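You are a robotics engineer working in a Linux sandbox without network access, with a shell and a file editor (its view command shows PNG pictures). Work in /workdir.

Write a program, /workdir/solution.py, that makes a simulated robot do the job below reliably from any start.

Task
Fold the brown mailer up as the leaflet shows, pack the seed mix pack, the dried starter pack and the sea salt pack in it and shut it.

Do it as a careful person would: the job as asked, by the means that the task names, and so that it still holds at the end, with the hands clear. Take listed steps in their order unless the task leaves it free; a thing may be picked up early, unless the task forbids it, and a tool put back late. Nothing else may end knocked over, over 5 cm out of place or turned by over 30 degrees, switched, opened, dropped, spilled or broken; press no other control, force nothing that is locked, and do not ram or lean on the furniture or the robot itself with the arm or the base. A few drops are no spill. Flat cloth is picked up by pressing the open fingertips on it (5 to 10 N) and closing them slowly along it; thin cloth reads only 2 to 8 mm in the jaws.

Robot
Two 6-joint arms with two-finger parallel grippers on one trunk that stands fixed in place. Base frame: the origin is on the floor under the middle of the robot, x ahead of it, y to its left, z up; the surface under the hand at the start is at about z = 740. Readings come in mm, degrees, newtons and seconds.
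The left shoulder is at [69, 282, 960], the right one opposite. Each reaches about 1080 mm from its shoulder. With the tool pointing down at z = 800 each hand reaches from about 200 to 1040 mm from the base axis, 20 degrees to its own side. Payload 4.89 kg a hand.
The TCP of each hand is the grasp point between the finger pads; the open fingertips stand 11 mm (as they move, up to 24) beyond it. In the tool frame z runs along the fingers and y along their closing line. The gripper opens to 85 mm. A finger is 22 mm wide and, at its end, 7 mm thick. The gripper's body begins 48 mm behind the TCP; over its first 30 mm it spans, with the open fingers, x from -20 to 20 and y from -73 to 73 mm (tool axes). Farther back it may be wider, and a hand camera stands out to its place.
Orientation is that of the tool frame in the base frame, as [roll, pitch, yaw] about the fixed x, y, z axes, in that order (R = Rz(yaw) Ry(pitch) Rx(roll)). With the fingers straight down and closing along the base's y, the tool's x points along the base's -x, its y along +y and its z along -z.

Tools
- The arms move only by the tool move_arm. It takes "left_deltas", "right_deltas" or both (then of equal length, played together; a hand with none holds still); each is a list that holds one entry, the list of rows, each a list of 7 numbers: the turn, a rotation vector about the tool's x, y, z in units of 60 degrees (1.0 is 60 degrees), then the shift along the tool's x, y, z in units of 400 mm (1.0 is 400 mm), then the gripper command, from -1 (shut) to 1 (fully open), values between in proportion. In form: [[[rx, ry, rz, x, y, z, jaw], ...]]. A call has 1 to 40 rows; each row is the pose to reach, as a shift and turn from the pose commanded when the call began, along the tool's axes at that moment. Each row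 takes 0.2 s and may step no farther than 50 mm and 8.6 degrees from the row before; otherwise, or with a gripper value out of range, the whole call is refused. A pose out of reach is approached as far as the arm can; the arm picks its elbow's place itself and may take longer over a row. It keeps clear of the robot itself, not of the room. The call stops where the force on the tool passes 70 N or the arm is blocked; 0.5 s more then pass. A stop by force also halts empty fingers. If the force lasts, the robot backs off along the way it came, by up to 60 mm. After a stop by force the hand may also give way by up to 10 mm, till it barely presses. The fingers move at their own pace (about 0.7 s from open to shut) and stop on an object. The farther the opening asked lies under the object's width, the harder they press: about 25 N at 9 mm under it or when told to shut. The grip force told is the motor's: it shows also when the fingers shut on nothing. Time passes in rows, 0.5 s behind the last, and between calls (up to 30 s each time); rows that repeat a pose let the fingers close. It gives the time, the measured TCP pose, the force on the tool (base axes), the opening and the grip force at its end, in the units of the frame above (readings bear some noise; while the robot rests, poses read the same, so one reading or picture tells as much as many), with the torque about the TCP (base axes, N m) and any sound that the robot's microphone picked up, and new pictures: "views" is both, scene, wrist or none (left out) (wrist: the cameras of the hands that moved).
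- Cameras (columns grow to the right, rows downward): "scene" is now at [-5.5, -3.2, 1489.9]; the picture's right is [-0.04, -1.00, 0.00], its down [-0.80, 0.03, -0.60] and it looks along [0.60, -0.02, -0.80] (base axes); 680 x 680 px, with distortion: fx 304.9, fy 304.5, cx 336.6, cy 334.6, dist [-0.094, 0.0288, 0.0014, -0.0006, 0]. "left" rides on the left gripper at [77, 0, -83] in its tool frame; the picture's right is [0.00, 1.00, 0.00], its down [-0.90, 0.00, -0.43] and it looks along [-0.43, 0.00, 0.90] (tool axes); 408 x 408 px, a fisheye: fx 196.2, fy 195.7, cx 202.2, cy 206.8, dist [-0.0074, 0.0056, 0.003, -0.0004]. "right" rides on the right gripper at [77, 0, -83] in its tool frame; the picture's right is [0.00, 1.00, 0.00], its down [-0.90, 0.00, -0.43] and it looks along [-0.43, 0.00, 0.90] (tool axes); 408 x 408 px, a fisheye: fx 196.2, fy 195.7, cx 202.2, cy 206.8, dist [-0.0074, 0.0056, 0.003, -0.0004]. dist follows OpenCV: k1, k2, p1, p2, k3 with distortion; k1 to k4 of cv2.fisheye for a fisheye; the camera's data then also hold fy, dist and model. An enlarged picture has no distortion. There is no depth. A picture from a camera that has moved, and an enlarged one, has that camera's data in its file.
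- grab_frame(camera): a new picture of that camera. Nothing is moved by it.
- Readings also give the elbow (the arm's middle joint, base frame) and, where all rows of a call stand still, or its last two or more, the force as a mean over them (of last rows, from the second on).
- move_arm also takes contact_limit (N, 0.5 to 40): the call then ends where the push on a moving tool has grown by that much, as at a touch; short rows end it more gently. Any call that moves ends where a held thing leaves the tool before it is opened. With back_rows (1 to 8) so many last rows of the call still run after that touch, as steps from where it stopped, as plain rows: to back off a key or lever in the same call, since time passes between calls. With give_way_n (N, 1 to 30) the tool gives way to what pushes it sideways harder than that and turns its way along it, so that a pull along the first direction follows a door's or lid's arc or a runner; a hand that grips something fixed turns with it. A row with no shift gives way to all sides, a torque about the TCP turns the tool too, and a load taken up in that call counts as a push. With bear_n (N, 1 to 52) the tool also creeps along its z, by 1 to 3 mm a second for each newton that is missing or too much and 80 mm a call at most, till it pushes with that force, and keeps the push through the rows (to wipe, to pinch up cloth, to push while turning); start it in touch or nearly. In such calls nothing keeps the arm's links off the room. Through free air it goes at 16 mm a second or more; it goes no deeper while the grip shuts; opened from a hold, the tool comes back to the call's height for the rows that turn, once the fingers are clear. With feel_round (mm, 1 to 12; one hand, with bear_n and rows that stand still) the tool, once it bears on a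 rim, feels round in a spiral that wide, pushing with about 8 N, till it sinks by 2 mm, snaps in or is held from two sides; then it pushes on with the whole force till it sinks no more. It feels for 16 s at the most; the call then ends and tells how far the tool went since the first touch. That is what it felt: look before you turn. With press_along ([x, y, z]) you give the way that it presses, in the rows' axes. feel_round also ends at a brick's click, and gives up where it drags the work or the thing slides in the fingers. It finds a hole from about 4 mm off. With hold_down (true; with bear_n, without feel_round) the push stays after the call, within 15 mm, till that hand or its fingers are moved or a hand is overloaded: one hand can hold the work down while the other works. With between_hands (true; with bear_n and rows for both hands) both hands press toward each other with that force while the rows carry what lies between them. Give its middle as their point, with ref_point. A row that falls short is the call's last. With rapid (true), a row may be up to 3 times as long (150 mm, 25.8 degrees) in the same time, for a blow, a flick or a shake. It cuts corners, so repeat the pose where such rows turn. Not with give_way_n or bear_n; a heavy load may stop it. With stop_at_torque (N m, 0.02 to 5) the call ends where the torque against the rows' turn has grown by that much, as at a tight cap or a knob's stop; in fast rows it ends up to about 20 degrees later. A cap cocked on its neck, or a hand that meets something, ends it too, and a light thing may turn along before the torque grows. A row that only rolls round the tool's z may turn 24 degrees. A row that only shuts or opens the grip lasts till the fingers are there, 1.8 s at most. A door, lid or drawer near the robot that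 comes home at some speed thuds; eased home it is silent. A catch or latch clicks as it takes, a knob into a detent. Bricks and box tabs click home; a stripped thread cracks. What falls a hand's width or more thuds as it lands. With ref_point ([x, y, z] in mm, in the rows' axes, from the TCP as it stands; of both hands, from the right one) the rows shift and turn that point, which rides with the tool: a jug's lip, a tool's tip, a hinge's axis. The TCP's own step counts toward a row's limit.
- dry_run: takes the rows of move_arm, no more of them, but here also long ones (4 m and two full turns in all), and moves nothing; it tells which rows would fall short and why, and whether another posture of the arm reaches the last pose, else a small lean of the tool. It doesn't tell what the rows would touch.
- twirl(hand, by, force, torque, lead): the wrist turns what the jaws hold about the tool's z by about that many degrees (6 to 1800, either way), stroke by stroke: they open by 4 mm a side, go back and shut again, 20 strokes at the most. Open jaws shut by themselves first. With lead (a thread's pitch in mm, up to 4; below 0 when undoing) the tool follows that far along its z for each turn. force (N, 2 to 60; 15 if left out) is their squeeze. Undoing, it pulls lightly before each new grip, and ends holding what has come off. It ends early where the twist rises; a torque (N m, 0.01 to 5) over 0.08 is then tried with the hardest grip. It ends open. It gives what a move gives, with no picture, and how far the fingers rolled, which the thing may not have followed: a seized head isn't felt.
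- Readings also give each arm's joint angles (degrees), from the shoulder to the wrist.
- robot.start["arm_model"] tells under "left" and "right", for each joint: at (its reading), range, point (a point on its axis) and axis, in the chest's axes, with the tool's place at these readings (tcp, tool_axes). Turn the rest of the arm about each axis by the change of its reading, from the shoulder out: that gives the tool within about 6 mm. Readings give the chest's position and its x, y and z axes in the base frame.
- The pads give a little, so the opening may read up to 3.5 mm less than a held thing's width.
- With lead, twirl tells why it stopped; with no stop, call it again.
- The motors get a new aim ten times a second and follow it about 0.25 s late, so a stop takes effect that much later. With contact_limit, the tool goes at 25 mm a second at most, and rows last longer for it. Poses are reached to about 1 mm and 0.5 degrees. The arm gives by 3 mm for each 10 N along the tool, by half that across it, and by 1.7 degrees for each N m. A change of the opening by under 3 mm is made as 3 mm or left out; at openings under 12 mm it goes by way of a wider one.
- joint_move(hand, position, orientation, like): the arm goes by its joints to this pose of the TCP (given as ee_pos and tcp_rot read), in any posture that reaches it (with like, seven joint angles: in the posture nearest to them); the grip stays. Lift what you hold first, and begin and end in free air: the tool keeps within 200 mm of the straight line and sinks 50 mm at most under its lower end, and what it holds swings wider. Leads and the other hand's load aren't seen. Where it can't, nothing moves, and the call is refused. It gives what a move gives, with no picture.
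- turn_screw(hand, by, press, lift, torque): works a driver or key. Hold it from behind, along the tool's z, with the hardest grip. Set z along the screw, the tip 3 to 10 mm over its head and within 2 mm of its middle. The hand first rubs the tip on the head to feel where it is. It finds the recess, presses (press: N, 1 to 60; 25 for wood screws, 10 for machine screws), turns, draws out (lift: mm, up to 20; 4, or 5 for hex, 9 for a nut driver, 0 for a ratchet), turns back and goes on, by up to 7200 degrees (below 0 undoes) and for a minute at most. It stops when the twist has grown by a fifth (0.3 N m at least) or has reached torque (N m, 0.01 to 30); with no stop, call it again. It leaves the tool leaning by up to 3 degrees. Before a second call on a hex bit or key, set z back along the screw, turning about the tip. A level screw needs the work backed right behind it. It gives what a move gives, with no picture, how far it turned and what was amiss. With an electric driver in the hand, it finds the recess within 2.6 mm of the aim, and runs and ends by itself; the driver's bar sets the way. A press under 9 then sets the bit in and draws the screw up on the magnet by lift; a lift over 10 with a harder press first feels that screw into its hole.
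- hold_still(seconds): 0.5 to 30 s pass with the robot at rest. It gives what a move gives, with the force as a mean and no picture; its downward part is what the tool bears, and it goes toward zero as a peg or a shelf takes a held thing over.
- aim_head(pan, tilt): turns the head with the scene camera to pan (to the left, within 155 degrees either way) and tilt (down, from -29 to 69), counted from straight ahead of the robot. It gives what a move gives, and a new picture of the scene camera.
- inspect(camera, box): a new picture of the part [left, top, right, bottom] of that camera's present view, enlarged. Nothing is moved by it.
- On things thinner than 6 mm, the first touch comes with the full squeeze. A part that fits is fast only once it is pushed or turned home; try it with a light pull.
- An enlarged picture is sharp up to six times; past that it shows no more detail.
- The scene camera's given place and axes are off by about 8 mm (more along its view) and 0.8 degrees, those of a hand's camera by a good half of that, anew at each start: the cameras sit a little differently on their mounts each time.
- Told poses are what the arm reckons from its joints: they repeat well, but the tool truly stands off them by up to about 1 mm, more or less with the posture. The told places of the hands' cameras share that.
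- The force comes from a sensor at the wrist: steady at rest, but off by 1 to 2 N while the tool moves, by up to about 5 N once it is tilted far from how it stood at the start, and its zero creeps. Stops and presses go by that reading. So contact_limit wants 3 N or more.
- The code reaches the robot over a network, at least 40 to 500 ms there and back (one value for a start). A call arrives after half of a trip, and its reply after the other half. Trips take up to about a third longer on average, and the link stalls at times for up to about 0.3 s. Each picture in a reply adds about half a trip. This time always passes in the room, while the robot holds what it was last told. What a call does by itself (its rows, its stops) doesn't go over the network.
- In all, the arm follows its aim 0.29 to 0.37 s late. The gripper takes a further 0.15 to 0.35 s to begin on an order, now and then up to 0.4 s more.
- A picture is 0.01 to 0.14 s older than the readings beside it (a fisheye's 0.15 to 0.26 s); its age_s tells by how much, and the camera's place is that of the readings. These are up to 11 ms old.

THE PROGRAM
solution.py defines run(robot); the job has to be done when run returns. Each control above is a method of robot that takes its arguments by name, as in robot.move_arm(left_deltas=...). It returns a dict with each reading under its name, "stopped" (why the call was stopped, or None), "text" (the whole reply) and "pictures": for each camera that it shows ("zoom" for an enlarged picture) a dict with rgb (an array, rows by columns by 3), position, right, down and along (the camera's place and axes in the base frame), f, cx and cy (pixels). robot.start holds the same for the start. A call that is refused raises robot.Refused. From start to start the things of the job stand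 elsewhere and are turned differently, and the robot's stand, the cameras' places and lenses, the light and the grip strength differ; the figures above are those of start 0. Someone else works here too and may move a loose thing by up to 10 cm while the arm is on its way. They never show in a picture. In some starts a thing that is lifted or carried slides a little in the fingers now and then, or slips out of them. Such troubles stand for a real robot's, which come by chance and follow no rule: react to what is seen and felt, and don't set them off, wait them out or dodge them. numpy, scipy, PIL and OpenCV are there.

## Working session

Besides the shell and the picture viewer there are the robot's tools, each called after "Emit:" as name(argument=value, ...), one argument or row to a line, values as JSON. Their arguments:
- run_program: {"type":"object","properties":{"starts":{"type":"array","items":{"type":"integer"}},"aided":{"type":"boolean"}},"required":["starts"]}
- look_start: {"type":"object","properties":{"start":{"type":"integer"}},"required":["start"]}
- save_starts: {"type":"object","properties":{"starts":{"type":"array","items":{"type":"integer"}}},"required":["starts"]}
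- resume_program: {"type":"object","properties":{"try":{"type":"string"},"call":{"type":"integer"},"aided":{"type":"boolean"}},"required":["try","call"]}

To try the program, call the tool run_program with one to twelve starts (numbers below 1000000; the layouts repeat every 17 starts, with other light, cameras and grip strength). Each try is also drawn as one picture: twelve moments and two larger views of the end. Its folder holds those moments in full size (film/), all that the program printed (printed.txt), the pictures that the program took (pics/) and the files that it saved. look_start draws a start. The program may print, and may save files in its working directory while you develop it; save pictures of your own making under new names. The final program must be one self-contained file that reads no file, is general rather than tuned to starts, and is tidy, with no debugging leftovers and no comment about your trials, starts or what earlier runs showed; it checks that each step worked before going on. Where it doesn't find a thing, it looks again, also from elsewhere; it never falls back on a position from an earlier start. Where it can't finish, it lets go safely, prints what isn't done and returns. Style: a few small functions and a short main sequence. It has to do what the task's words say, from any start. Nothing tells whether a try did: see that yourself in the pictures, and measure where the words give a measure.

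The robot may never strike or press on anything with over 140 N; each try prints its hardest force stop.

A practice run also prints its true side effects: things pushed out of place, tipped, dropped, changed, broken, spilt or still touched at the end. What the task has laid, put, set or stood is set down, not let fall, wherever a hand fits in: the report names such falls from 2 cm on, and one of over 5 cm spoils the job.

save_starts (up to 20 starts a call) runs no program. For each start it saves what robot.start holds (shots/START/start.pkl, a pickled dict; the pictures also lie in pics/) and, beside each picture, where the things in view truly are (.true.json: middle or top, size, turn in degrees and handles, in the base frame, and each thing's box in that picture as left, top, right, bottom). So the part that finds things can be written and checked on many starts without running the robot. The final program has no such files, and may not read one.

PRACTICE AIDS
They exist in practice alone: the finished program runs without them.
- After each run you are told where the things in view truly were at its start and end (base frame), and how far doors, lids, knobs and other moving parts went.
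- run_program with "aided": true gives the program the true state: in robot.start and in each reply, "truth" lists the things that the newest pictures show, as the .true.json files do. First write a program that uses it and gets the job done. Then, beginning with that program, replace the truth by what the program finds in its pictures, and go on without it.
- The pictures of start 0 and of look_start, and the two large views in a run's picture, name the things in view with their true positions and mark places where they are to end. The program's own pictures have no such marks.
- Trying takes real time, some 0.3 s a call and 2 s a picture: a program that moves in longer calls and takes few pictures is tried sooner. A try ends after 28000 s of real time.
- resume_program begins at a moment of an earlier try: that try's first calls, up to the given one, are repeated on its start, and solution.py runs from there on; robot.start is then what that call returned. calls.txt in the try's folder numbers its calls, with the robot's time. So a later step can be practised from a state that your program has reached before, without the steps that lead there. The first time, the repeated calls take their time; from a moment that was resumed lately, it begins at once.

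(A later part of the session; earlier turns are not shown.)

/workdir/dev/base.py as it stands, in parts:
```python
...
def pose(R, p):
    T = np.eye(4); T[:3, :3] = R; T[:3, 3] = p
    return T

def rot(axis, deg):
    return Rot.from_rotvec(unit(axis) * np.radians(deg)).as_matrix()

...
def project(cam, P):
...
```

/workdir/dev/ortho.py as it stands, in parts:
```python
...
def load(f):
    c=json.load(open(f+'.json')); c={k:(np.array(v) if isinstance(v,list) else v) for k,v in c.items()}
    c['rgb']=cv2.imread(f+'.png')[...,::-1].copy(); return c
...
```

View /workdir/pics/s.png

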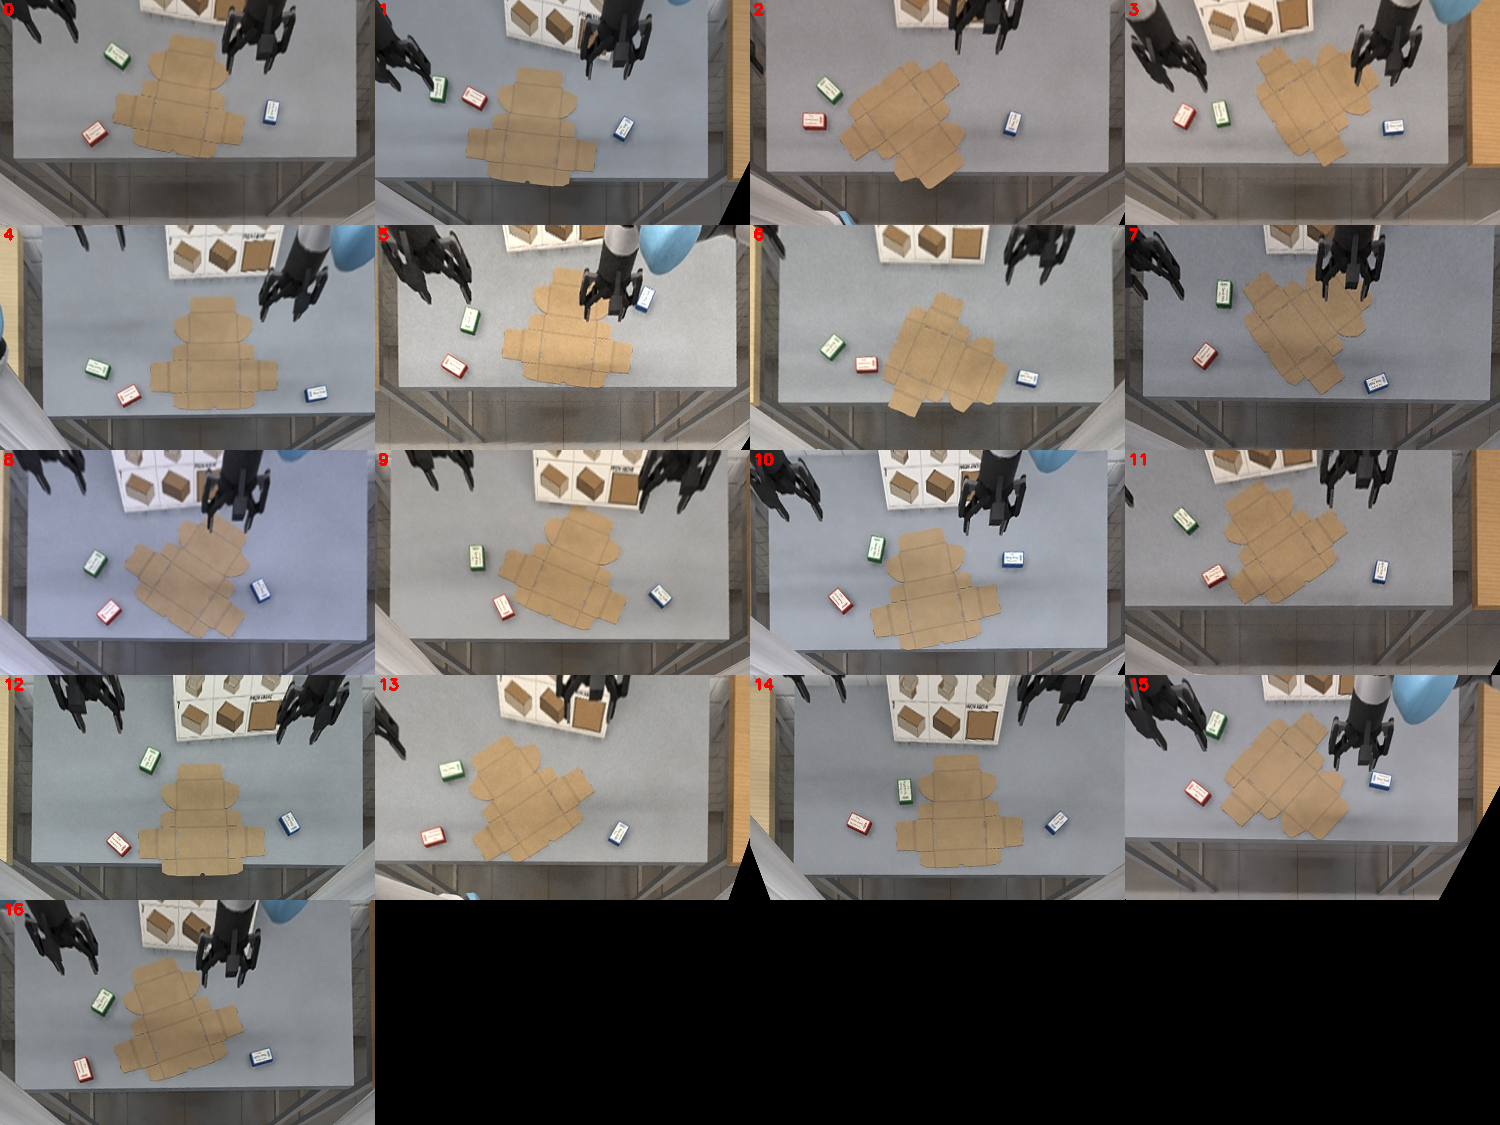

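```bash
cd /workdir && ls dev && cat dev/base.py
```

```text
base.py
e.py
e1.py
e2.py
e3.py
e4.py
e5.py
kin.py
l.sh
mk.sh
o2.py
ortho.py
p.sh
sheet.py
steps.py
steps2.py
steps2_ok.py
steps_old1.py
v.sh
x.py
import numpy as np, cv2
from scipy.spatial.transform import Rotation as Rot, Slerp
np.set_printoptions(precision=1, suppress=True, linewidth=200)
SIDES = ('left', 'right')

def unit(v):
    v = np.asarray(v, float)
    return v / np.linalg.norm(v)

def pose(R, p):
    T = np.eye(4); T[:3, :3] = R; T[:3, 3] = p
    return T

def rot(axis, deg):
    return Rot.from_rotvec(unit(axis) * np.radians(deg)).as_matrix()

def tool(p, z=(0, 0, -1), x=(-1, 0, 0)):
    z = unit(z); x = unit(np.asarray(x, float) - z * np.dot(x, z))
    return pose(np.column_stack([x, np.cross(z, x), z]), p)

def blend(A, B, s):
    w = Rot.from_matrix(A[:3, :3].T @ B[:3, :3]).as_rotvec()
    return pose(A[:3, :3] @ Rot.from_rotvec(w * s).as_matrix(), A[:3, 3] + s * (B[:3, 3] - A[:3, 3]))

def gap(A, B):
    return np.linalg.norm(A[:3, 3] - B[:3, 3]), np.degrees(Rot.from_matrix(A[:3, :3].T @ B[:3, :3]).magnitude())

class Rig:
    def __init__(self, robot):
        self.robot = robot
        self.last = robot.start
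        self.cmd = {s: self.measured(s) for s in SIDES}
        self.jaw = {s: self.last[s + '_width'] for s in SIDES}
        self.n = 0; self.carrying = False
    def measured(self, s):
        return pose(Rot.from_euler('xyz', self.last[s + '_tcp_rot'], degrees=True).as_matrix(), self.last[s + '_ee_pos'])
    def force(self, s):
        return np.array(self.last[s + '_force'])
    def play(self, rows, **opts):
        n = max(len(r) for r in rows.values())
        for i in range(0, n, 40):
            args = {}; ends = {}
            for s, r in rows.items():
                r = (r + [r[-1]] * (n - len(r)))[i:i + 40]
                inv = np.linalg.inv(self.cmd[s])
                args[s + '_deltas'] = [[[*map(float, Rot.from_matrix((inv @ T)[:3, :3]).as_rotvec() / np.radians(60)), *map(float, (inv @ T)[:3, 3] / 400), float(np.clip(j / 42.5 - 1, -1, 1))] for T, j in r]]
                ends[s] = r[-1]
            self.last = self.robot.move_arm(**args, **opts)
            self.n += 1
            for l in self.last['text'].split('\n'):
                if any(k in l for k in ('sound','click','reach','short','heard','thud','crack')): print('   !! c%d' % self.n, l[:200])
            for s in rows:
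                self.cmd[s], self.jaw[s] = ends[s]
                if self.last['stopped'] or 'bear_n' in opts or 'give_way_n' in opts:
                    self.cmd[s] = self.measured(s)
                elif np.linalg.norm(self.force(s)) < 3 and gap(self.cmd[s], self.measured(s))[0] > 2.5:
                    self.cmd[s] = self.measured(s)
            if 'held thing left' in (self.last['stopped'] or '') and not self.carrying:
                k = i + int(self.last['stopped'].split('row ')[1].split()[0]) - 1
                return self.go(**{s: r[min(k, len(r) - 1):] for s, r in rows.items()}, **opts)
            if 'out of reach' in self.last['text']: raise SystemExit('reach')
            if 'blocked' in (self.last['stopped'] or ''): raise SystemExit(self.last['stopped'])
            if self.last['stopped']:
                if 'as was asked' not in self.last['stopped']: print('   stop:', self.last['stopped'][:200])
                break
        return self.last
    def go(self, left=None, right=None, step=40, turn=8, **opts):
        """each: list of waypoints T or (T, jaw)"""
        ways = {s: w if isinstance(w, list) else [w] for s, w in zip(SIDES, (left, right)) if w is not None}
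        m = max(len(w) for w in ways.values())
        rows = {s: [] for s in ways}
        at = {s: (self.cmd[s], self.jaw[s]) for s in ways}
        for k in range(m):
            to = {}
            for s, w in ways.items():
                g = w[min(k, len(w) - 1)]
                to[s] = g if isinstance(g, tuple) else (g, at[s][1])
            n = 1
            for s in ways:
                d, a = gap(at[s][0], to[s][0])
                n = max(n, int(np.ceil(d / step)), int(np.ceil(a / turn)))
            for s in ways:
                rows[s] += [(blend(at[s][0], to[s][0], (i + 1) / n), to[s][1]) for i in range(n)]
            at = to
        return self.play(rows, **opts)

def truth(r):
    return {t['name'].replace('brown mailer ', ''): t for t in r.get('truth', [])}

def mailer_frame(r):
    t = truth(r)['brown mailer']
    return pose(rot((0, 0, 1), t['yaw']), [*t['centre'][:2], 740.0])

HIDE = []
def angles(r):
    T = truth(r)
    m = T.get('brown mailer', {})
    return 'box %s %s %s | ' % (m.get('centre'), m.get('yaw'), m.get('tilt')) + ' '.join('%s=%.0f' % (''.join(w[0] for w in n.split()).upper(), t['now']) for n, t in sorted(T.items()) if 'now' in t and not any(w in n for w in HIDE))

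def project(cam, P):
    P = np.asarray(P, float)
    Q = (P.reshape(-1, 3) - cam['position']) @ np.array([cam['right'], cam['down'], cam['along']]).T
    fy = cam.get('fy', cam['f'])
    x, y = Q[:, 0] / Q[:, 2], Q[:, 1] / Q[:, 2]
    d = cam.get('dist')
    if cam.get('model') == 'fisheye':
        r = np.hypot(Q[:, 0], Q[:, 1]) + 1e-9
        th = np.arctan2(r, Q[:, 2])
        k = th * (1 + d[0] * th**2 + d[1] * th**4 + d[2] * th**6 + d[3] * th**8) / r
        x, y = Q[:, 0] * k, Q[:, 1] * k
    elif d is not None:
        r2 = x * x + y * y
        k = 1 + d[0] * r2 + d[1] * r2**2 + d[4] * r2**3
        x, y = x * k + 2 * d[2] * x * y + d[3] * (r2 + 2 * x * x), y * k + d[2] * (r2 + 2 * y * y) + 2 * d[3] * x * y
    return np.stack([cam['f'] * x + cam['cx'], fy * y + cam['cy']], -1).reshape(*P.shape[:-1], 2)

def zoom_at(robot, camera, cam, P, half):
    u, v = project(cam, P)
    n = cam['rgb'].shape[0]
    u = np.clip(u, half, n - half); v = np.clip(v, half, n - half)
    return robot.inspect(camera=camera, box=[int(u - half), int(v - half), int(u + half), int(v + half)])
```

```bash
cd /workdir && cat dev/x.py dev/steps.py dev/steps2.py
```

```text
UP = np.array([0., 0., 1.]); NEAR = (0, -1, 0)
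def sc(a): return np.sin(np.radians(a)), np.cos(np.radians(a))
def lean(a, psi):
    s,c = sc(a); sp,cp = sc(psi)
    return np.array([s*cp, s*sp, c])
def reach(w): return np.sqrt(57.15**2 - (w/2-5.3)**2) - 33.2
def hand(s): return 'right' if s > 0 else 'left'
class X(Rig):
    strict = True
    def frame(self, M):
        self.M = M; self.Mi = np.linalg.inv(M)
    def at(self, c, d=UP, x=NEAR, off=(0,0), w=0):
        T = self.M @ tool(c, -np.asarray(d,float), x)
        T[:3,3] -= T[:3,:3] @ [*off, reach(w)]
        return T, w
    def tip(self, s):
        return (self.Mi @ self.measured(s) @ [0,0,reach(self.last[s+'_width']),1])[:3]
    def rep(self, tag, look=None, only=None):
        out = '%s c%d' % (tag, self.n)
        for s in ([only] if only else SIDES):
            out += ' %s %s F%s' % (s[0].upper(), self.tip(s), self.Mi[:3,:3] @ self.force(s))
        print(out)
        if look: self.see(look)
    def see(self, cam='scene', p=(0,20,100), half=70):
        self.n += 1
        if cam == 'scene':
            r = zoom_at(self.robot, 'scene', self.scene, (self.M @ [*p,1])[:3], half)
        else:
            r = self.robot.grab_frame(camera=cam)
        print('    ', angles(r))
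        m = truth(r).get('brown mailer')
        if m and self.strict and np.linalg.norm(m['centre'][:2]-self.M[:2,3]) > 8: raise SystemExit('moved')
        return r
    def still(self, t=0.5):
        self.last = self.robot.hold_still(seconds=t); self.n += 1
    def way(self, s, d):
        return [float(v) for v in self.cmd[s][:3,:3].T @ self.M[:3,:3] @ unit(d)]
    def shifted(self, P, d):
        T = P[0].copy(); T[:3,3] += self.M[:3,:3] @ np.asarray(d,float); return T, P[1]
    def mv(self, s, way, **k):
        return self.go(**{s: way}, **k)
    def play(self, rows, **o):
        r = Rig.play(self, rows, **o)
        with open('log.txt','a') as f:
            for s in rows:
                T = rows[s][-1][0]; goal = (self.Mi @ T @ [0,0,reach(rows[s][-1][1]),1])[:3]
                f.write('c%d t%.1f %s n%d %s goal %s at %s w%.0f F%s Q%s rot%.1f %s\n' % (self.n, r['clock'], s[0], len(rows[s]), ','.join('%s=%s' % (k[:4], v) for k,v in o.items() if k!='press_along'), goal, self.tip(s), r[s+'_width'], self.Mi[:3,:3] @ self.force(s), np.round(self.Mi[:3,:3] @ r[s+'_ft_torque'],2).tolist(), gap(T, self.measured(s))[1], (r['stopped'] or '')[:40]))
        return r
    def here(self, s): return self.cmd[s], self.jaw[s]
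def pin(g, s, P, n=25):
    """P: pose with the tips at the table"""
    g.mv(s, g.shifted(P, (0,0,9)))
    g.mv(s, g.shifted(P, (0,0,-3)), contact_limit=3, step=3)
    g.mv(s, [g.here(s)]*4, bear_n=n, hold_down=True, press_along=g.way(s,(0,0,-1)))
def find_edge(g, s, P, inward, table=True):
    """P: pose with the finger's face at the nominal edge, tip on the table"""
    inward = unit(inward)
    g.mv(s, g.shifted(P,-7*inward+[0,0,6 if table else 0]))
    if table: g.mv(s, g.shifted(P,-7*inward+[0,0,-4]), contact_limit=3, step=2)
    f0 = g.force(s)
    for k in np.arange(-2, 8, 1.4):
        g.mv(s, [g.shifted(P,k*inward+[0,0,g.cmd[s][2,3]-P[0][2,3]])]*3, step=2, **(dict(bear_n=1.5) if table else {}))
        f = -(g.force(s)-f0) @ g.M[:3,:3] @ inward
        if f > 3: break
    d = g.Mi[:3,:3] @ (g.measured(s)[:3,3]-P[0][:3,3])
    print('   edge', round(k,1), round(f,1), d)
    return d
def pry(g, s, P, inward, length, top=60, table=True, leave=True):
    inward = unit(inward)
    for attempt in range(3):
        d = find_edge(g, s, P, inward, table)
        arc = lambda e, o=2: g.shifted(P, d + (length-(length-o)*sc(e)[1])*inward + (length-o)*sc(e)[0]*UP)
        g.mv(s, [arc(0,1.4)]*2+[arc(e) for e in (5,14,25,37,49,60) if e <= top])
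        f = -g.force(s) @ g.M[:3,:3] @ (inward*sc(top)[1]-UP*sc(top)[0])
        print('   pry', round(f,1))
        if f > 2 and not leave: return d
        g.mv(s, g.shifted(g.here(s), -(length*(1-sc(top)[1])+14)*inward))
        if f > 2: return d
def outward(s): return 0 if s > 0 else 180
def rise(g, k, z=160):
    if g.tip(k)[2] < z-5: g.mv(k, g.shifted(g.here(k), (0,0,z-g.tip(k)[2])))
def park(g, s):
    k = hand(s); rise(g, k)
    g.mv(k, g.at((s*230,0,170), lean(10,outward(s))))
def hold(g, s, x, y, n=30, d=UP, w=85):
    H = lambda z: g.at((x,y,z), d, w=w)
    k = hand(s); rise(g, k)
    g.mv(k, H(160))
    pin(g, k, H(2), n)
def back_ear(g, s):
    k = hand(s)
    F = lambda x, z, L=0: g.at((s*x,96,z), lean(L,outward(s)), (s,0,0), (-11,0))
    g.mv(k, F(175,100))
    pry(g, k, F(164,0), (-s,0,0), 59)
    way = [F(172,12), F(170,3)]
    way += [F(106.4+59*sc(a)[1], max(3,59*sc(a)[0]-16)) for a in range(20,91,10)]
    over = [F(105+45*sc(a)[1]+1.4*sc(a)[0], 1.4+45*sc(a)[0]-1.4*sc(a)[1], (a-90)/4) for a in (*range(100,161,10),168)]
    g.mv(k, way+over, step=10); g.rep('back ear', 'scene', k)
    g.mv(k, over[::-1]+[F(125,45), F(135,45)], step=12); g.rep('free', 'scene', k)
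def front_wall(g, top=146):
    def wall(a, r=56):
        s,c = sc(a)
        return g.at((30, -64-r*c-1.4*s, 1.4+r*s-1.4*c), lean(np.interp(a,(60,110),(0,18)),0), off=(-11,0))
    F = lambda y, z: g.at((30,y,z), off=(-11,0))
    g.mv('right', [g.shifted(F(-150,120),(150,0,0)), F(-150,80), F(-145,10)])
    d = pry(g, 'right', F(-135,-13), (0,1,0), 71, 25, table=False, leave=False)
    g.rep('pried','scene','right')
    g.mv('right', [F(-63+d[1]-71*sc(a)[1], min(56,71*sc(a)[0]-15)) for a in range(30,81,5)]+[wall(a) for a in (*range(100,top,10),top)], step=8); g.rep('front','scene','right')
    g.mv('right', [wall(a) for a in range(top,89,-10)]+[F(-100,50)], step=10); g.rep('free','scene','right')
def front_ear(g, s):
    k = hand(s)
    F = lambda x, pad, w, z=42: g.at((s*x, -64+pad-w/2, z), lean(18,outward(s)), (s,0,0), w=w)
    g.mv(k, [g.shifted(g.here(k),(0,0,max(0,100-g.tip(k)[2]))), F(150,-55,0,100), F(150,-55,0)])
    g.mv(k, [F(150,-20,0), F(152,3,0), F(141,20,0)]+[F(141,20,50)]*4+[F(80,20,50)], step=10); g.rep('in','scene',k)
    g.mv(k, [F(80,20-2*i,50-8*i+(i==5)) for i in range(1,6)]+[F(80,10,11)]*4); g.rep('squeeze','scene',k)
    g.mv(k, [F(80,10+2*i,10+8*i) for i in range(1,6)]+[F(80,20,50)]*3+[F(140,20,50), F(145,20,50,100)], step=10); g.rep('free','scene',k)
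def sync(g):
    T = truth(g.see('scene', half=110))
    c = np.array(T['brown mailer']['centre'][:2]); y = T['brown mailer']['yaw']
    for a,b in (('right inner wall','left inner wall'),('right outer wall','left outer wall')):
        if a in T and b in T:
            d = np.subtract(T[a]['pivot'],T[b]['pivot']); y = np.degrees(np.arctan2(d[1],d[0])); break
    print('   sync', c, round(y,1))
    g.frame(pose(rot((0,0,1),y),[*c,740]))
def side_lift(g, s):
    k = hand(s); rise(g, k)
    g.mv(k, g.at((s*270,0,110)))
    V = lambda x, z, L: g.at((s*x,0,z), lean(L,outward(s)), off=(0,s*7.25))
    pry(g, k, V(255,0,0), (-s,0,0), 72)
    g.mv(k, [V(270,40,38), V(266,11,38), V(240,11,38)], step=10); g.rep('under','scene',k)
    g.mv(k, [V(225,30,42), V(196,84,45), V(152,112,45), V(105,118,45), V(75,108,45)], step=10); g.rep('up','scene',k)
def side_free(g, s):
    k = hand(s)
    V = lambda x, z, L: g.at((s*x,0,z), lean(L,outward(s)), off=(0,s*7.25))
    g.mv(k, [V(105,120,45), V(152,112,45), V(200,90,45), V(250,90,45), V(250,150,45)], step=20); g.rep('free','scene',k)
def stand_walls(g):
    k = 'left'; x = -103
    def E(y, z, tilt, w=85, off=42.5): return g.at((x,y,z), lean(8,180)+[0,sc(tilt)[0],0], (-1,0,0), (0,off), w)
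    arc = [E(64+67.6*sc(a)[1]-27*sc(a)[0], 1.4+67.6*sc(a)[0]+27*sc(a)[1], 12) for a in range(0,86,5)]
    rise(g, k); g.mv(k, [E(142,110,12), E(142,28,12)])
    g.mv(k, arc[:10], step=8)
    g.mv(k, arc[10:], step=8)
    g.mv(k, [E(0,72,0,85,0)]*2, step=3)
    for w in (70,55,40):
        g.mv(k, [E((85-w)/18,83.5-reach(w),0,w,0)]*4)
    g.rep('held','scene',k)
def roll(g, s):
    k = hand(s)
    U = lambda x, z, L, w: g.at((s*x,0,z), lean(L,outward(s)), off=(0,s*w/2), w=w)
    rise(g, k); g.mv(k, [U(250,200,45,64), U(245,90,45,64)]); g.rep('ready','scene',k)
    g.mv(k, [U(202,81,45,64), U(157,108,45,64), U(110,115,45,64), U(85,110,46,64), U(68,101,46,64), U(59,89,37,64), U(55,77,27,63), U(57,62,18,56), U(63,50,11,48)], step=9); g.rep('210','scene',k)
    lock(g, s)
def lock(g, s):
    k = hand(s)
    O = lambda z, w, x=110: g.at((s*x,0,z), off=(0,-s*w/2), w=w)
    def rep(t): print(t, g.last[k+'_width'], g.last[k+'_finger_force'], end=' '); g.rep('','scene',k)
    g.mv(k, [O(z,w) for z, w in ((42,44),(35,38),(28,32),(22,28)) for _ in range(3)]); rep('down')
    g.mv(k, [O(z,w) for z, w in ((22,22),(22,16),(22,10)) for _ in range(3)]+[(O(22,9)[0],0)]*3); rep('close')
    for z in (12,20,10,18):
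        if g.last[k+'_width'] < 11: break
        g.mv(k, [(O(z,9)[0],0)]*3); rep('wiggle')
    g.mv(k, [O(10,12)]*5); rep('loose')
    g.mv(k, [O(z,12) for z in (6,3,0,-3,-3,-3)]); rep('press')
    g.mv(k, [O(-3,24)]*4); rep('open')
    g.mv(k, O(22,24)); rep('up')
def clamp(g, s):
    k = hand(s)
    g.mv(k, [g.at((s*104.5,0,22), w=20)]+[g.at((s*104.5,0,22), w=0)]*5)
def packs_seen(g, k):
    r = g.see(k)
    for n, t in truth(r).items():
        if 'pack' in n: print('     ', n, (g.Mi @ [*t['centre'], 1])[:3], t['yaw'], t['tilt'])
def stow(g, s, name, x_put):
    k = hand(s); park(g, -s); park(g, s)
    t = truth(g.robot.grab_frame(camera='scene'))[name]; g.n += 1
    width = t['size'][1]
    c = (g.Mi @ [*t['centre'][:2], 740, 1])[:3]
    sy, cy = sc(t['yaw']); a = g.Mi[:3,:3] @ [cy, sy, 0]
    if a[1] > 0: a = -a
    P = lambda z, w: g.at((c[0], c[1], z), x=a, w=w)
    side = np.sign(c[0])*max(abs(c[0]),260)
    g.mv(k, [g.at((side,0,170)), g.at((side,c[1],170), x=a, w=width+24), P(170, width+24), P(40, width+24)])
    g.mv(k, P(9, width+24), step=12)
    G = P(5 if x_put else 7, width)[0]
    g.mv(k, [(G, width+10)]*2+[(G, width-6)]*5); print(name, g.last[k+'_width'], g.last[k+'_finger_force'])
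    tilt = 16*np.sign(x_put)
    B = lambda x, z, w: (g.at((x, 3, z+width/2*abs(sc(tilt)[0])), lean(tilt,180), w=width)[0], w)
    g.carrying = True
    g.mv(k, [g.shifted(g.here(k), (0,0,127))]*2)
    g.mv(k, [(g.at((side,c[1],130), w=width)[0], width-6), B(side, 130, width-6), B(x_put*.6, 130, width-6), B(x_put*.9, 30, width-6)], step=25)
    g.mv(k, B(x_put, 8.3 if x_put else 20.5, width-6), step=6); g.rep('down', k, k)
    g.carrying = False
    g.mv(k, [(g.cmd[k], width+4)]*4); g.rep('open', None, k)
    g.mv(k, [B(x_put*.9, 32, width+4), B(x_put/2, 150, width+4)], step=15)
    packs_seen(g, k)
def lid_point(x, u, n, tilt):
    s, c = sc(tilt)
    return np.array([x, 65.5 - u*s - n*c, 72.4 + u*c - n*s])
def flap_point(x, r, bend, tilt, lift=1.4):
    s, c = sc(bend)
    return lid_point(x, 124.6 + r*c + lift*s, r*s - lift*c, tilt)
def wing_pinch(g, s, w, jaw, back=0, tilt=0, away=0):
    sw, cw = sc(w); sa, ca = sc(26)
    R = rot((1,0,0), tilt)
    out = R @ [s*cw, -sw, 0]
    d = out*sa + R @ UP*ca
    return g.at(lid_point(s*97, 80, -1, tilt) + 42*out + back*d + [0,away,0], d, out, w=jaw)
def take_wing(g, s):
    k = hand(s)
    g.mv(k, [wing_pinch(g,s,0,50,120), wing_pinch(g,s,0,50,60), wing_pinch(g,s,0,50)])
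    g.mv(k, [wing_pinch(g,s,0,20)]*2+[wing_pinch(g,s,0,0)]*5); g.rep('pinch %.1f' % g.last[k+'_width'], 'scene', k)
def crease_flap(g):
    F = lambda a, r=50, back=0: g.at(flap_point(-75, r, a, -0.5, 1.4+back), lean(15,0), off=(11 if a < 90 else 11-(a-90)*2.2, -6))
    g.mv('right', [g.at((150,20,300), lean(15,0)), g.shifted(F(0,50,15),(15,0,55)), F(0,50,15)])
    g.mv('right', [F(a) for a in range(0,51,10)], step=10); g.rep('half','scene')
    g.mv('right', [F(a) for a in range(60,101,10)], step=10); g.rep('flap','scene')
    g.mv('right', [F(a) for a in range(90,29,-10)]+[g.shifted(F(30),(20,0,60))], step=12); g.rep('free','scene')
    g.mv('right', g.at((200,66,310), lean(20,0)))
def carry_lid(g, away):
    both = lambda way, **o: g.go(left=[wing_pinch(g,-1,*a) for a in way], right=[wing_pinch(g,1,*a) for a in way], **o)
    both([(w,0,0,0,away*w/91) for w in range(7,92,6)]); 
    g.frame(g.M @ pose(np.eye(3), (0,away,0))); g.rep('creased','scene')
    both([(91,0,0,t) for t in range(2,23,4)]); g.rep('24','scene')
    both([(91,0,0,t) for t in range(26,47,4)]); g.rep('48','scene')
def drop_wing(g, s):
    k = hand(s); P = lambda back: wing_pinch(g,s,91,16,back,46)
    g.mv(k, [P(0)]*4); g.rep('open','scene',k)
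    g.mv(k, [P(85), g.shifted(P(85),(s*60,0,40)), g.at((s*170,-60,230), lean(30,outward(s)))], step=25); g.rep('out','scene',k)
def span(g, a, b):
    """fingertips' inner edges at a (front) and b"""
    c = unit(b - a)
    return g.at((a+b)/2, np.cross((1,0,0), c) - [.36,0,0], (-1,0,0), (11,0), w=np.linalg.norm(b-a))
def tuck(g):
    drop_wing(g, 1)
    top = lambda t, off=0: g.at(lid_point(20, 105, -1.4-off, t), lean(25,0), off=(11, -6))
    g.mv('right', [top(44,50), top(44,14)]); g.mv('right', top(44,3), step=4); g.rep('on lid','scene')
    drop_wing(g, -1)
    g.mv('right', [top(t) for t in range(46,63,4)], step=6); g.rep('pushed','scene','right')
    g.mv('right', [top(t) for t in range(58,33,-6)]+[top(35,30)], step=10); g.rep('rest','scene','right')
    stop = lambda y, z: g.at((5,y,z), (.42,.38,1), off=(11,0), w=85)
    g.mv('right', [stop(95,170), stop(82,42)]); g.mv('right', stop(67,42), step=4); g.rep('backstop','scene','right')
    S = lambda b, t, off=0, top=2, r=46: span(g, flap_point(-10, r, b, t, 1.4+off), lid_point(-10, 85, -1.4-top, t))
    g.mv('left', [g.shifted(S(45,40),(0,0,70))]*2+[S(45,40,8,6)]); g.rep('over','scene','left')
    g.mv('left', [S(b,46) for b in (50,60,70,80,90) for _ in range(2)], step=8); g.rep('90','scene')
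    g.mv('left', [S(b,46) for b in (98,106,113) for _ in range(2)], step=8); g.rep('113','scene')
    g.mv('left', [S(113,t,0,0) for t in (50,54,58,61,64)]); g.rep('enter','scene')
    E = lambda t, y, z: span(g, np.array([-10.,y,z]), lid_point(-10, 85, -1.4, t))
    g.mv('left', [E(66,-60,83), E(69,-68,82), E(74,-76,81), E(80,-80,80)], step=4); g.rep('80','scene')
    g.mv('left', [E(85,-82,78), E(90,-82,76), E(92,-82,74)], step=4); g.rep('shut','scene')
    g.mv('left', g.shifted(g.here('left'), (0,0,30)), step=6); g.rep('free','scene')
    g.mv('right', [stop(85,55), stop(95,170)])
```

```bash
cd /workdir && cat dev/ortho.py dev/p.sh dev/l.sh dev/v.sh dev/mk.sh dev/e.py; cat dev/kin.py; ls shots shots/0 shots/0/pics; nproc; free -g
```

```text
import sys,json; sys.path.insert(0,'dev')
from base import *
def load(f):
    c=json.load(open(f+'.json')); c={k:(np.array(v) if isinstance(v,list) else v) for k,v in c.items()}
    c['rgb']=cv2.imread(f+'.png')[...,::-1].copy(); return c
def ortho(c,M,x0,x1,y0,y1,k,z=3):
    X,Y=np.meshgrid(np.arange(x0,x1,1/k),np.arange(y1,y0,-1/k))
    P=np.stack([X,Y,0*X+z],-1)@M[:3,:3].T+M[:3,3]
    uv=project(c,P).astype(np.float32)
    im=cv2.remap(c['rgb'],uv[...,0],uv[...,1],cv2.INTER_CUBIC)
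    return im
def grid(im,x0,x1,y0,y1,k,d=20):
    for x in range(int(np.ceil(x0/d)*d),x1,d):
        for y in range(int(np.ceil(y0/d)*d),y1,d):
            cv2.drawMarker(im,(int((x-x0)*k),int((y1-y)*k)),(255,0,0),cv2.MARKER_CROSS,5)
        cv2.putText(im,str(x),(int((x-x0)*k)-10,12),0,0.4,(0,0,255))
    for y in range(int(np.ceil(y0/d)*d),y1,d): cv2.putText(im,str(y),(2,int((y1-y)*k)+4),0,0.4,(0,0,255))
    return im
if __name__=='__main__':
    M=pose(rot((0,0,1),-100.6),[648,32,740])
    a=grid(ortho(load('runs/003_start0/pics/003_zoom'),M,80,280,-150,90,4),80,280,-150,90,4)
    b=grid(ortho(load('runs/003_start0/pics/006_zoom'),M,60,260,10,340,4),60,260,10,340,4)
    W=np.zeros((1320,1600,3),np.uint8); W[:960,:800]=a; W[:,800:]=b
    cv2.imwrite('pics/s.png',W[...,::-1])
#!/bin/bash
cd /workdir; d=$(ls -d runs/* | tail -1); echo $d; cat $d/printed.txt | cut -c1-330
#!/bin/bash
# l.sh from to : the last run's call log
cd /workdir; d=$(ls -d runs/* | tail -1); f=$(find $d -name log.txt); awk -v a=${1:-0} -v b=${2:-9999} '{n=substr($1,2)+0; if(n>=a&&n<=b)print}' $f | sed 's/  */ /g; s/\[ /[/g'
#!/bin/bash
# v.sh [cols size] : sheet of the last run's own pictures
cd /workdir; d=$(ls -d runs/* | tail -1); python3 dev/sheet.py pics/s.png ${1:-4} ${2:-400} $(ls $d/pics/*.png | grep -v '/000_' | tail -${3:-12})
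#!/bin/bash
cd /workdir; cat "$@" > solution.py; python3 -c "import ast;ast.parse(open('solution.py').read())"
def run(robot):
    g = X(robot); g.frame(pose(rot((0,0,1),-87.8),[491,-55,740])); g.scene = robot.grab_frame(camera='scene')['pictures']['scene']
    g.jaw = dict(left=0, right=0); g.strict = False
    HIDE.extend(['ear','left inner','right inner','outer','top'])
    g.frame(g.M @ pose(np.eye(3), (0,100,0))); tuck(g)
    park(g, 1); park(g, -1); g.still(5); g.see()
import pickle, numpy as np
from scipy.spatial.transform import Rotation as Rot
S=pickle.load(open('/workdir/shots/0/start.pkl','rb'))
AM=S['arm_model']
def fk(side,q,pts=False):
    m=AM[side]; T=np.eye(4); out=[]
    for i in range(7):
        a=np.array(m['axis'][i]); p=np.array(m['point'][i])
        out.append(((T@[*p,1])[:3]+[0,0,960],T[:3,:3]@a))
        if i==2: continue
        R=Rot.from_rotvec(a/np.linalg.norm(a)*np.radians(q[i]-m['at'][i])).as_matrix()
        D=np.eye(4); D[:3,:3]=R; D[:3,3]=p-R@p; T=T@D
    E=np.eye(4); E[:3,:3]=Rot.from_matrix(np.array(m['tool_axes']).T).as_matrix(); E[:3,3]=m['tcp']
    E=T@E; E[2,3]+=960
    return (E,out) if pts else E
def ik(side,T,q0=None,it=60):
    q=np.array(q0 if q0 is not None else AM[side]['at'],float); rg=np.array(AM[side]['range'])
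    for _ in range(it):
        E,o=fk(side,q,True)
        e=np.r_[T[:3,3]-E[:3,3],200*Rot.from_matrix(T[:3,:3]@E[:3,:3].T).as_rotvec()]
        if np.linalg.norm(e)<.2: break
        J=np.array([np.r_[np.cross(a,E[:3,3]-p),200*a] for p,a in o]).T
        dq=np.degrees(np.linalg.solve(J.T@J+30*np.eye(7),J.T@e))
        q=np.clip(q+dq*min(1,12/abs(dq).max()),rg[:,0],rg[:,1])
    return q,np.linalg.norm(e)
if __name__=='__main__':
    np.set_printoptions(precision=1,suppress=True)
    print(fk('right',[23.9,46.7,0,58.8,84.4,76.1,32.3]))
    E,o=fk('right',AM['right']['at'],True); print([p for p,a in o])
shots:
0
1
10
11
12
13
14
15
16
2
3
4
5
6
7
8
9

shots/0:
pics
start.pkl

shots/0/pics:
000_left.json
000_left.png
000_left.true.json
000_right.json
000_right.png
000_right.true.json
000_scene.json
000_scene.png
000_scene.true.json
2
               total        used        free      shared  buff/cache   available
Mem:               3           0           3           0           0           3
Swap:              0           0           0
```

View /workdir/start0/pics/000_scene.png

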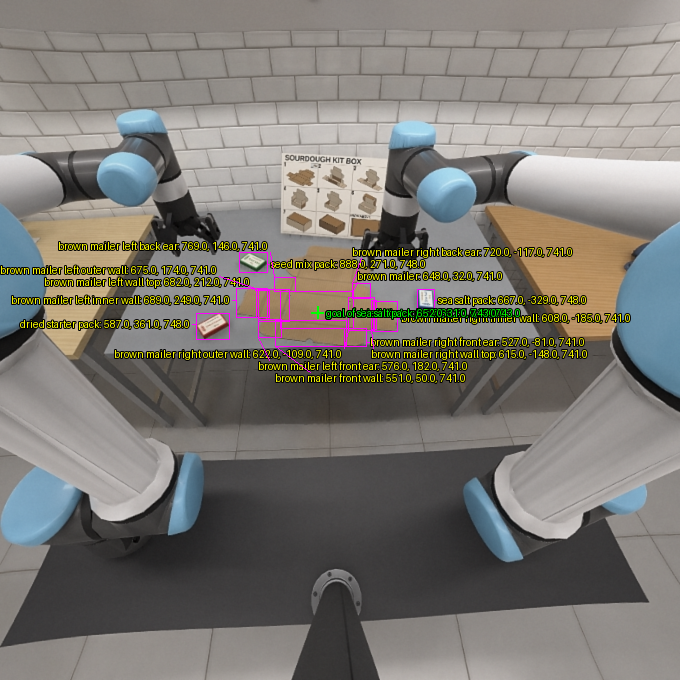

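```bash
cd /workdir && cat > dev/t1.py <<'E'
import sys,json,pickle; sys.path.insert(0,'dev')
from base import *
for s in range(17):
    S=pickle.load(open(f'shots/{s}/start.pkl','rb'))
    T=json.load(open(f'shots/{s}/pics/000_scene.true.json'))
    T=T if isinstance(T,list) else T.get('things',T)
    T={t['name']:t for t in T}
    m=T['brown mailer']
    c=S['pictures']['scene']
    out=f"{s:2d} M {m['centre']} {m['yaw']:5.0f} "
    for n in T:
        if 'pack' in n: out+=f" {n[:4]} {T[n]['centre'][:2]} {T[n]['yaw']:.0f}"
    M=pose(rot((0,0,1),m['yaw']),[*m['centre'][:2],740])
    def col(p):
        u,v=project(c,(M@[*p,3,1])[:3]).round().astype(int); return np.median(c['rgb'][v-2:v+3,u-2:u+3].reshape(-1,3),0)
    print(out.replace('.0',''), col((0,0)).astype(int), col((210,130)).astype(int), S['head pan, tilt'], np.round(S['left_ee_pos']).astype(int), np.round(S['right_ee_pos']).astype(int))
print(S.keys()); print({k:(v if k!='rgb' else v.shape) for k,v in c.items()})
print([n for n in T]); print(T['sea salt pack'])
E
python3 dev/t1.py
```

```text
 0 M [648, 32, 741]  -101  seed [888, 271] -126 drie [587, 361] -53 sea  [667, -329] -10 [158 131  98] [149 149 150] [-2.3, 52.9] [ 606  322 1021] [ 538 -156 1011]
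 1 M [559, 138, 741]   -96  seed [793, 505] 172 drie [757, 361] -119 sea  [638, -229] 150 [153 130 100] [145 150 158] [5.8, 47.3] [562 424 980] [ 552  -98 1021]
 2 M [689, 163, 741]   126  seed [760, 433] -134 drie [639, 492] 89 sea  [631, -284] -17 [172 138 101] [97 93 92] [8.2, 53.8] [ 518  495 1027] [ 554  -82 1045]
 3 M [728, 29, 741]  -148  seed [689, 352] 12 drie [678, 498] 152 sea  [638, -339] -85 [192 154 110] [167 161 159] [6.4, 47.8] [546 336 988] [ 534 -171 1018]
 4 M [553, -108, 741]   -90  seed [583, 359] 71 drie [474, 235] -62 sea  [471, -516] -81 [166 142 110] [159 165 173] [-6.4, 54.7] [ 685  206 1028] [ 546 -264  976]
 5 M [641, -34, 741]   -97  seed [752, 348] -16 drie [574, 412] -122 sea  [839, -345] -24 [215 176 127] [195 194 189] [8.7, 44.3] [ 496  260 1064] [ 547 -124  974]
 6 M [645, 41, 741]   157  seed [666, 415] 140 drie [595, 278] 92 sea  [540, -364] 77 [181 151 112] [73 69 62] [-2.5, 51.5] [ 607  405 1064] [ 632 -245  995]
 7 M [698, 97, 741]  -142  seed [837, 366] 177 drie [601, 438] -39 sea  [503, -225] 112 [145 121  93] [109 110 115] [5.9, 49.0] [ 543  396 1014] [ 557  -60 1000]
 8 M [590, 9, 741]  -124  seed [686, 362] 148 drie [494, 306] -44 sea  [586, -290] 27 [153 132 111] [118 123 143] [1.2, 52.5] [ 642  314 1008] [ 550 -110 1004]
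 9 M [609, 0, 741]  -113  seed [714, 338] -177 drie [519, 232] 26 sea  [565, -388] -137 [174 142 101] [163 160 157] [-4.5, 51.6] [ 662  285 1004] [ 563 -242 1039]
10 M [500, 18, 741]   -79  seed [742, 251] 168 drie [539, 394] 41 sea  [695, -290] 89 [180 154 120] [162 167 176] [6.3, 50.1] [600 376 990] [ 548 -115  996]
11 M [747, 101, 741]   -55  seed [886, 513] 43 drie [663, 396] -60 sea  [678, -273] -10 [171 139 102] [144 142 143] [12.4, 46.1] [ 565  482 1072] [ 554  -80 1076]
12 M [484, -55, 741]   -88  seed [812, 157] 155 drie [470, 280] 48 sea  [562, -411] 30 [166 145 107] [136 143 146] [-1.1, 54.3] [ 583  223 1038] [ 614 -297  993]
13 M [584, 129, 741]   -57  seed [751, 452] 104 drie [488, 523] -74 sea  [506, -212] 151 [181 148 106] [174 172 168] [13.5, 53.6] [ 489  444 1048] [ 559  -45 1062]
14 M [516, -87, 741]   -88  seed [681, 133] 5 drie [550, 318] 65 sea  [556, -480] -44 [158 132  99] [135 138 142] [-8.4, 55.7] [ 669  287 1027] [ 574 -251 1056]
15 M [775, 163, 741]   138  seed [936, 391] -22 drie [669, 458] -127 sea  [729, -255] -101 [181 150 116] [146 146 151] [9.0, 35.1] [ 516  316 1064] [552 -96 986]
16 M [594, 31, 741]   -71  seed [739, 330] 149 drie [469, 411] 17 sea  [512, -295] 105 [137 114  85] [142 146 150] [7.3, 50.5] [599 299 982] [553 -96 987]
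dict_keys(['stopped', 'text', 'clock', 'left_ee_pos', 'left_tcp_rot', 'left_force', 'left_ft_torque', 'left_width', 'left_finger_force', 'left_joint angles', 'left_elbow', 'right_ee_pos', 'right_tcp_rot', 'right_force', 'right_ft_torque', 'right_width', 'right_finger_force', 'right_joint angles', 'right_elbow', 'chest position', 'chest axes', 'head pan, tilt', 'pictures', 'arm_model'])
{'position': array([  -3.5,   10.6, 1493.4]), 'right': array([ 0.1, -1. ,  0. ]), 'down': array([-0.8, -0.1, -0.6]), 'along': array([ 0.6,  0.1, -0.8]), 'f': 297.5, 'cx': 336.6, 'cy': 334.6, 'fy': 297.1, 'dist': array([-0.1,  0. ,  0. , -0. ,  0. ]), 'model': 'radial', 'age_s': 0.018, 'rgb': (680, 680, 3)}
['brown mailer', 'seed mix pack', 'brown mailer inside', 'dried starter pack', 'sea salt pack', 'brown mailer right front ear', 'brown mailer left inner wall', 'brown mailer right outer wall', 'brown mailer left wall top', 'brown mailer front wall', 'brown mailer left back ear', 'brown mailer right wall top', 'brown mailer left outer wall', 'brown mailer right inner wall', 'brown mailer left lid wing', 'brown mailer right back ear']
{'name': 'sea salt pack', 'centre': [512.0, -295.0, 748.0], 'size': [80.0, 50.0, 16.0], 'yaw': 105.0, 'tilt': 0, 'foot_top_z': [740.0, 756.0], 'box': [442, 361, 475, 380]}
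```

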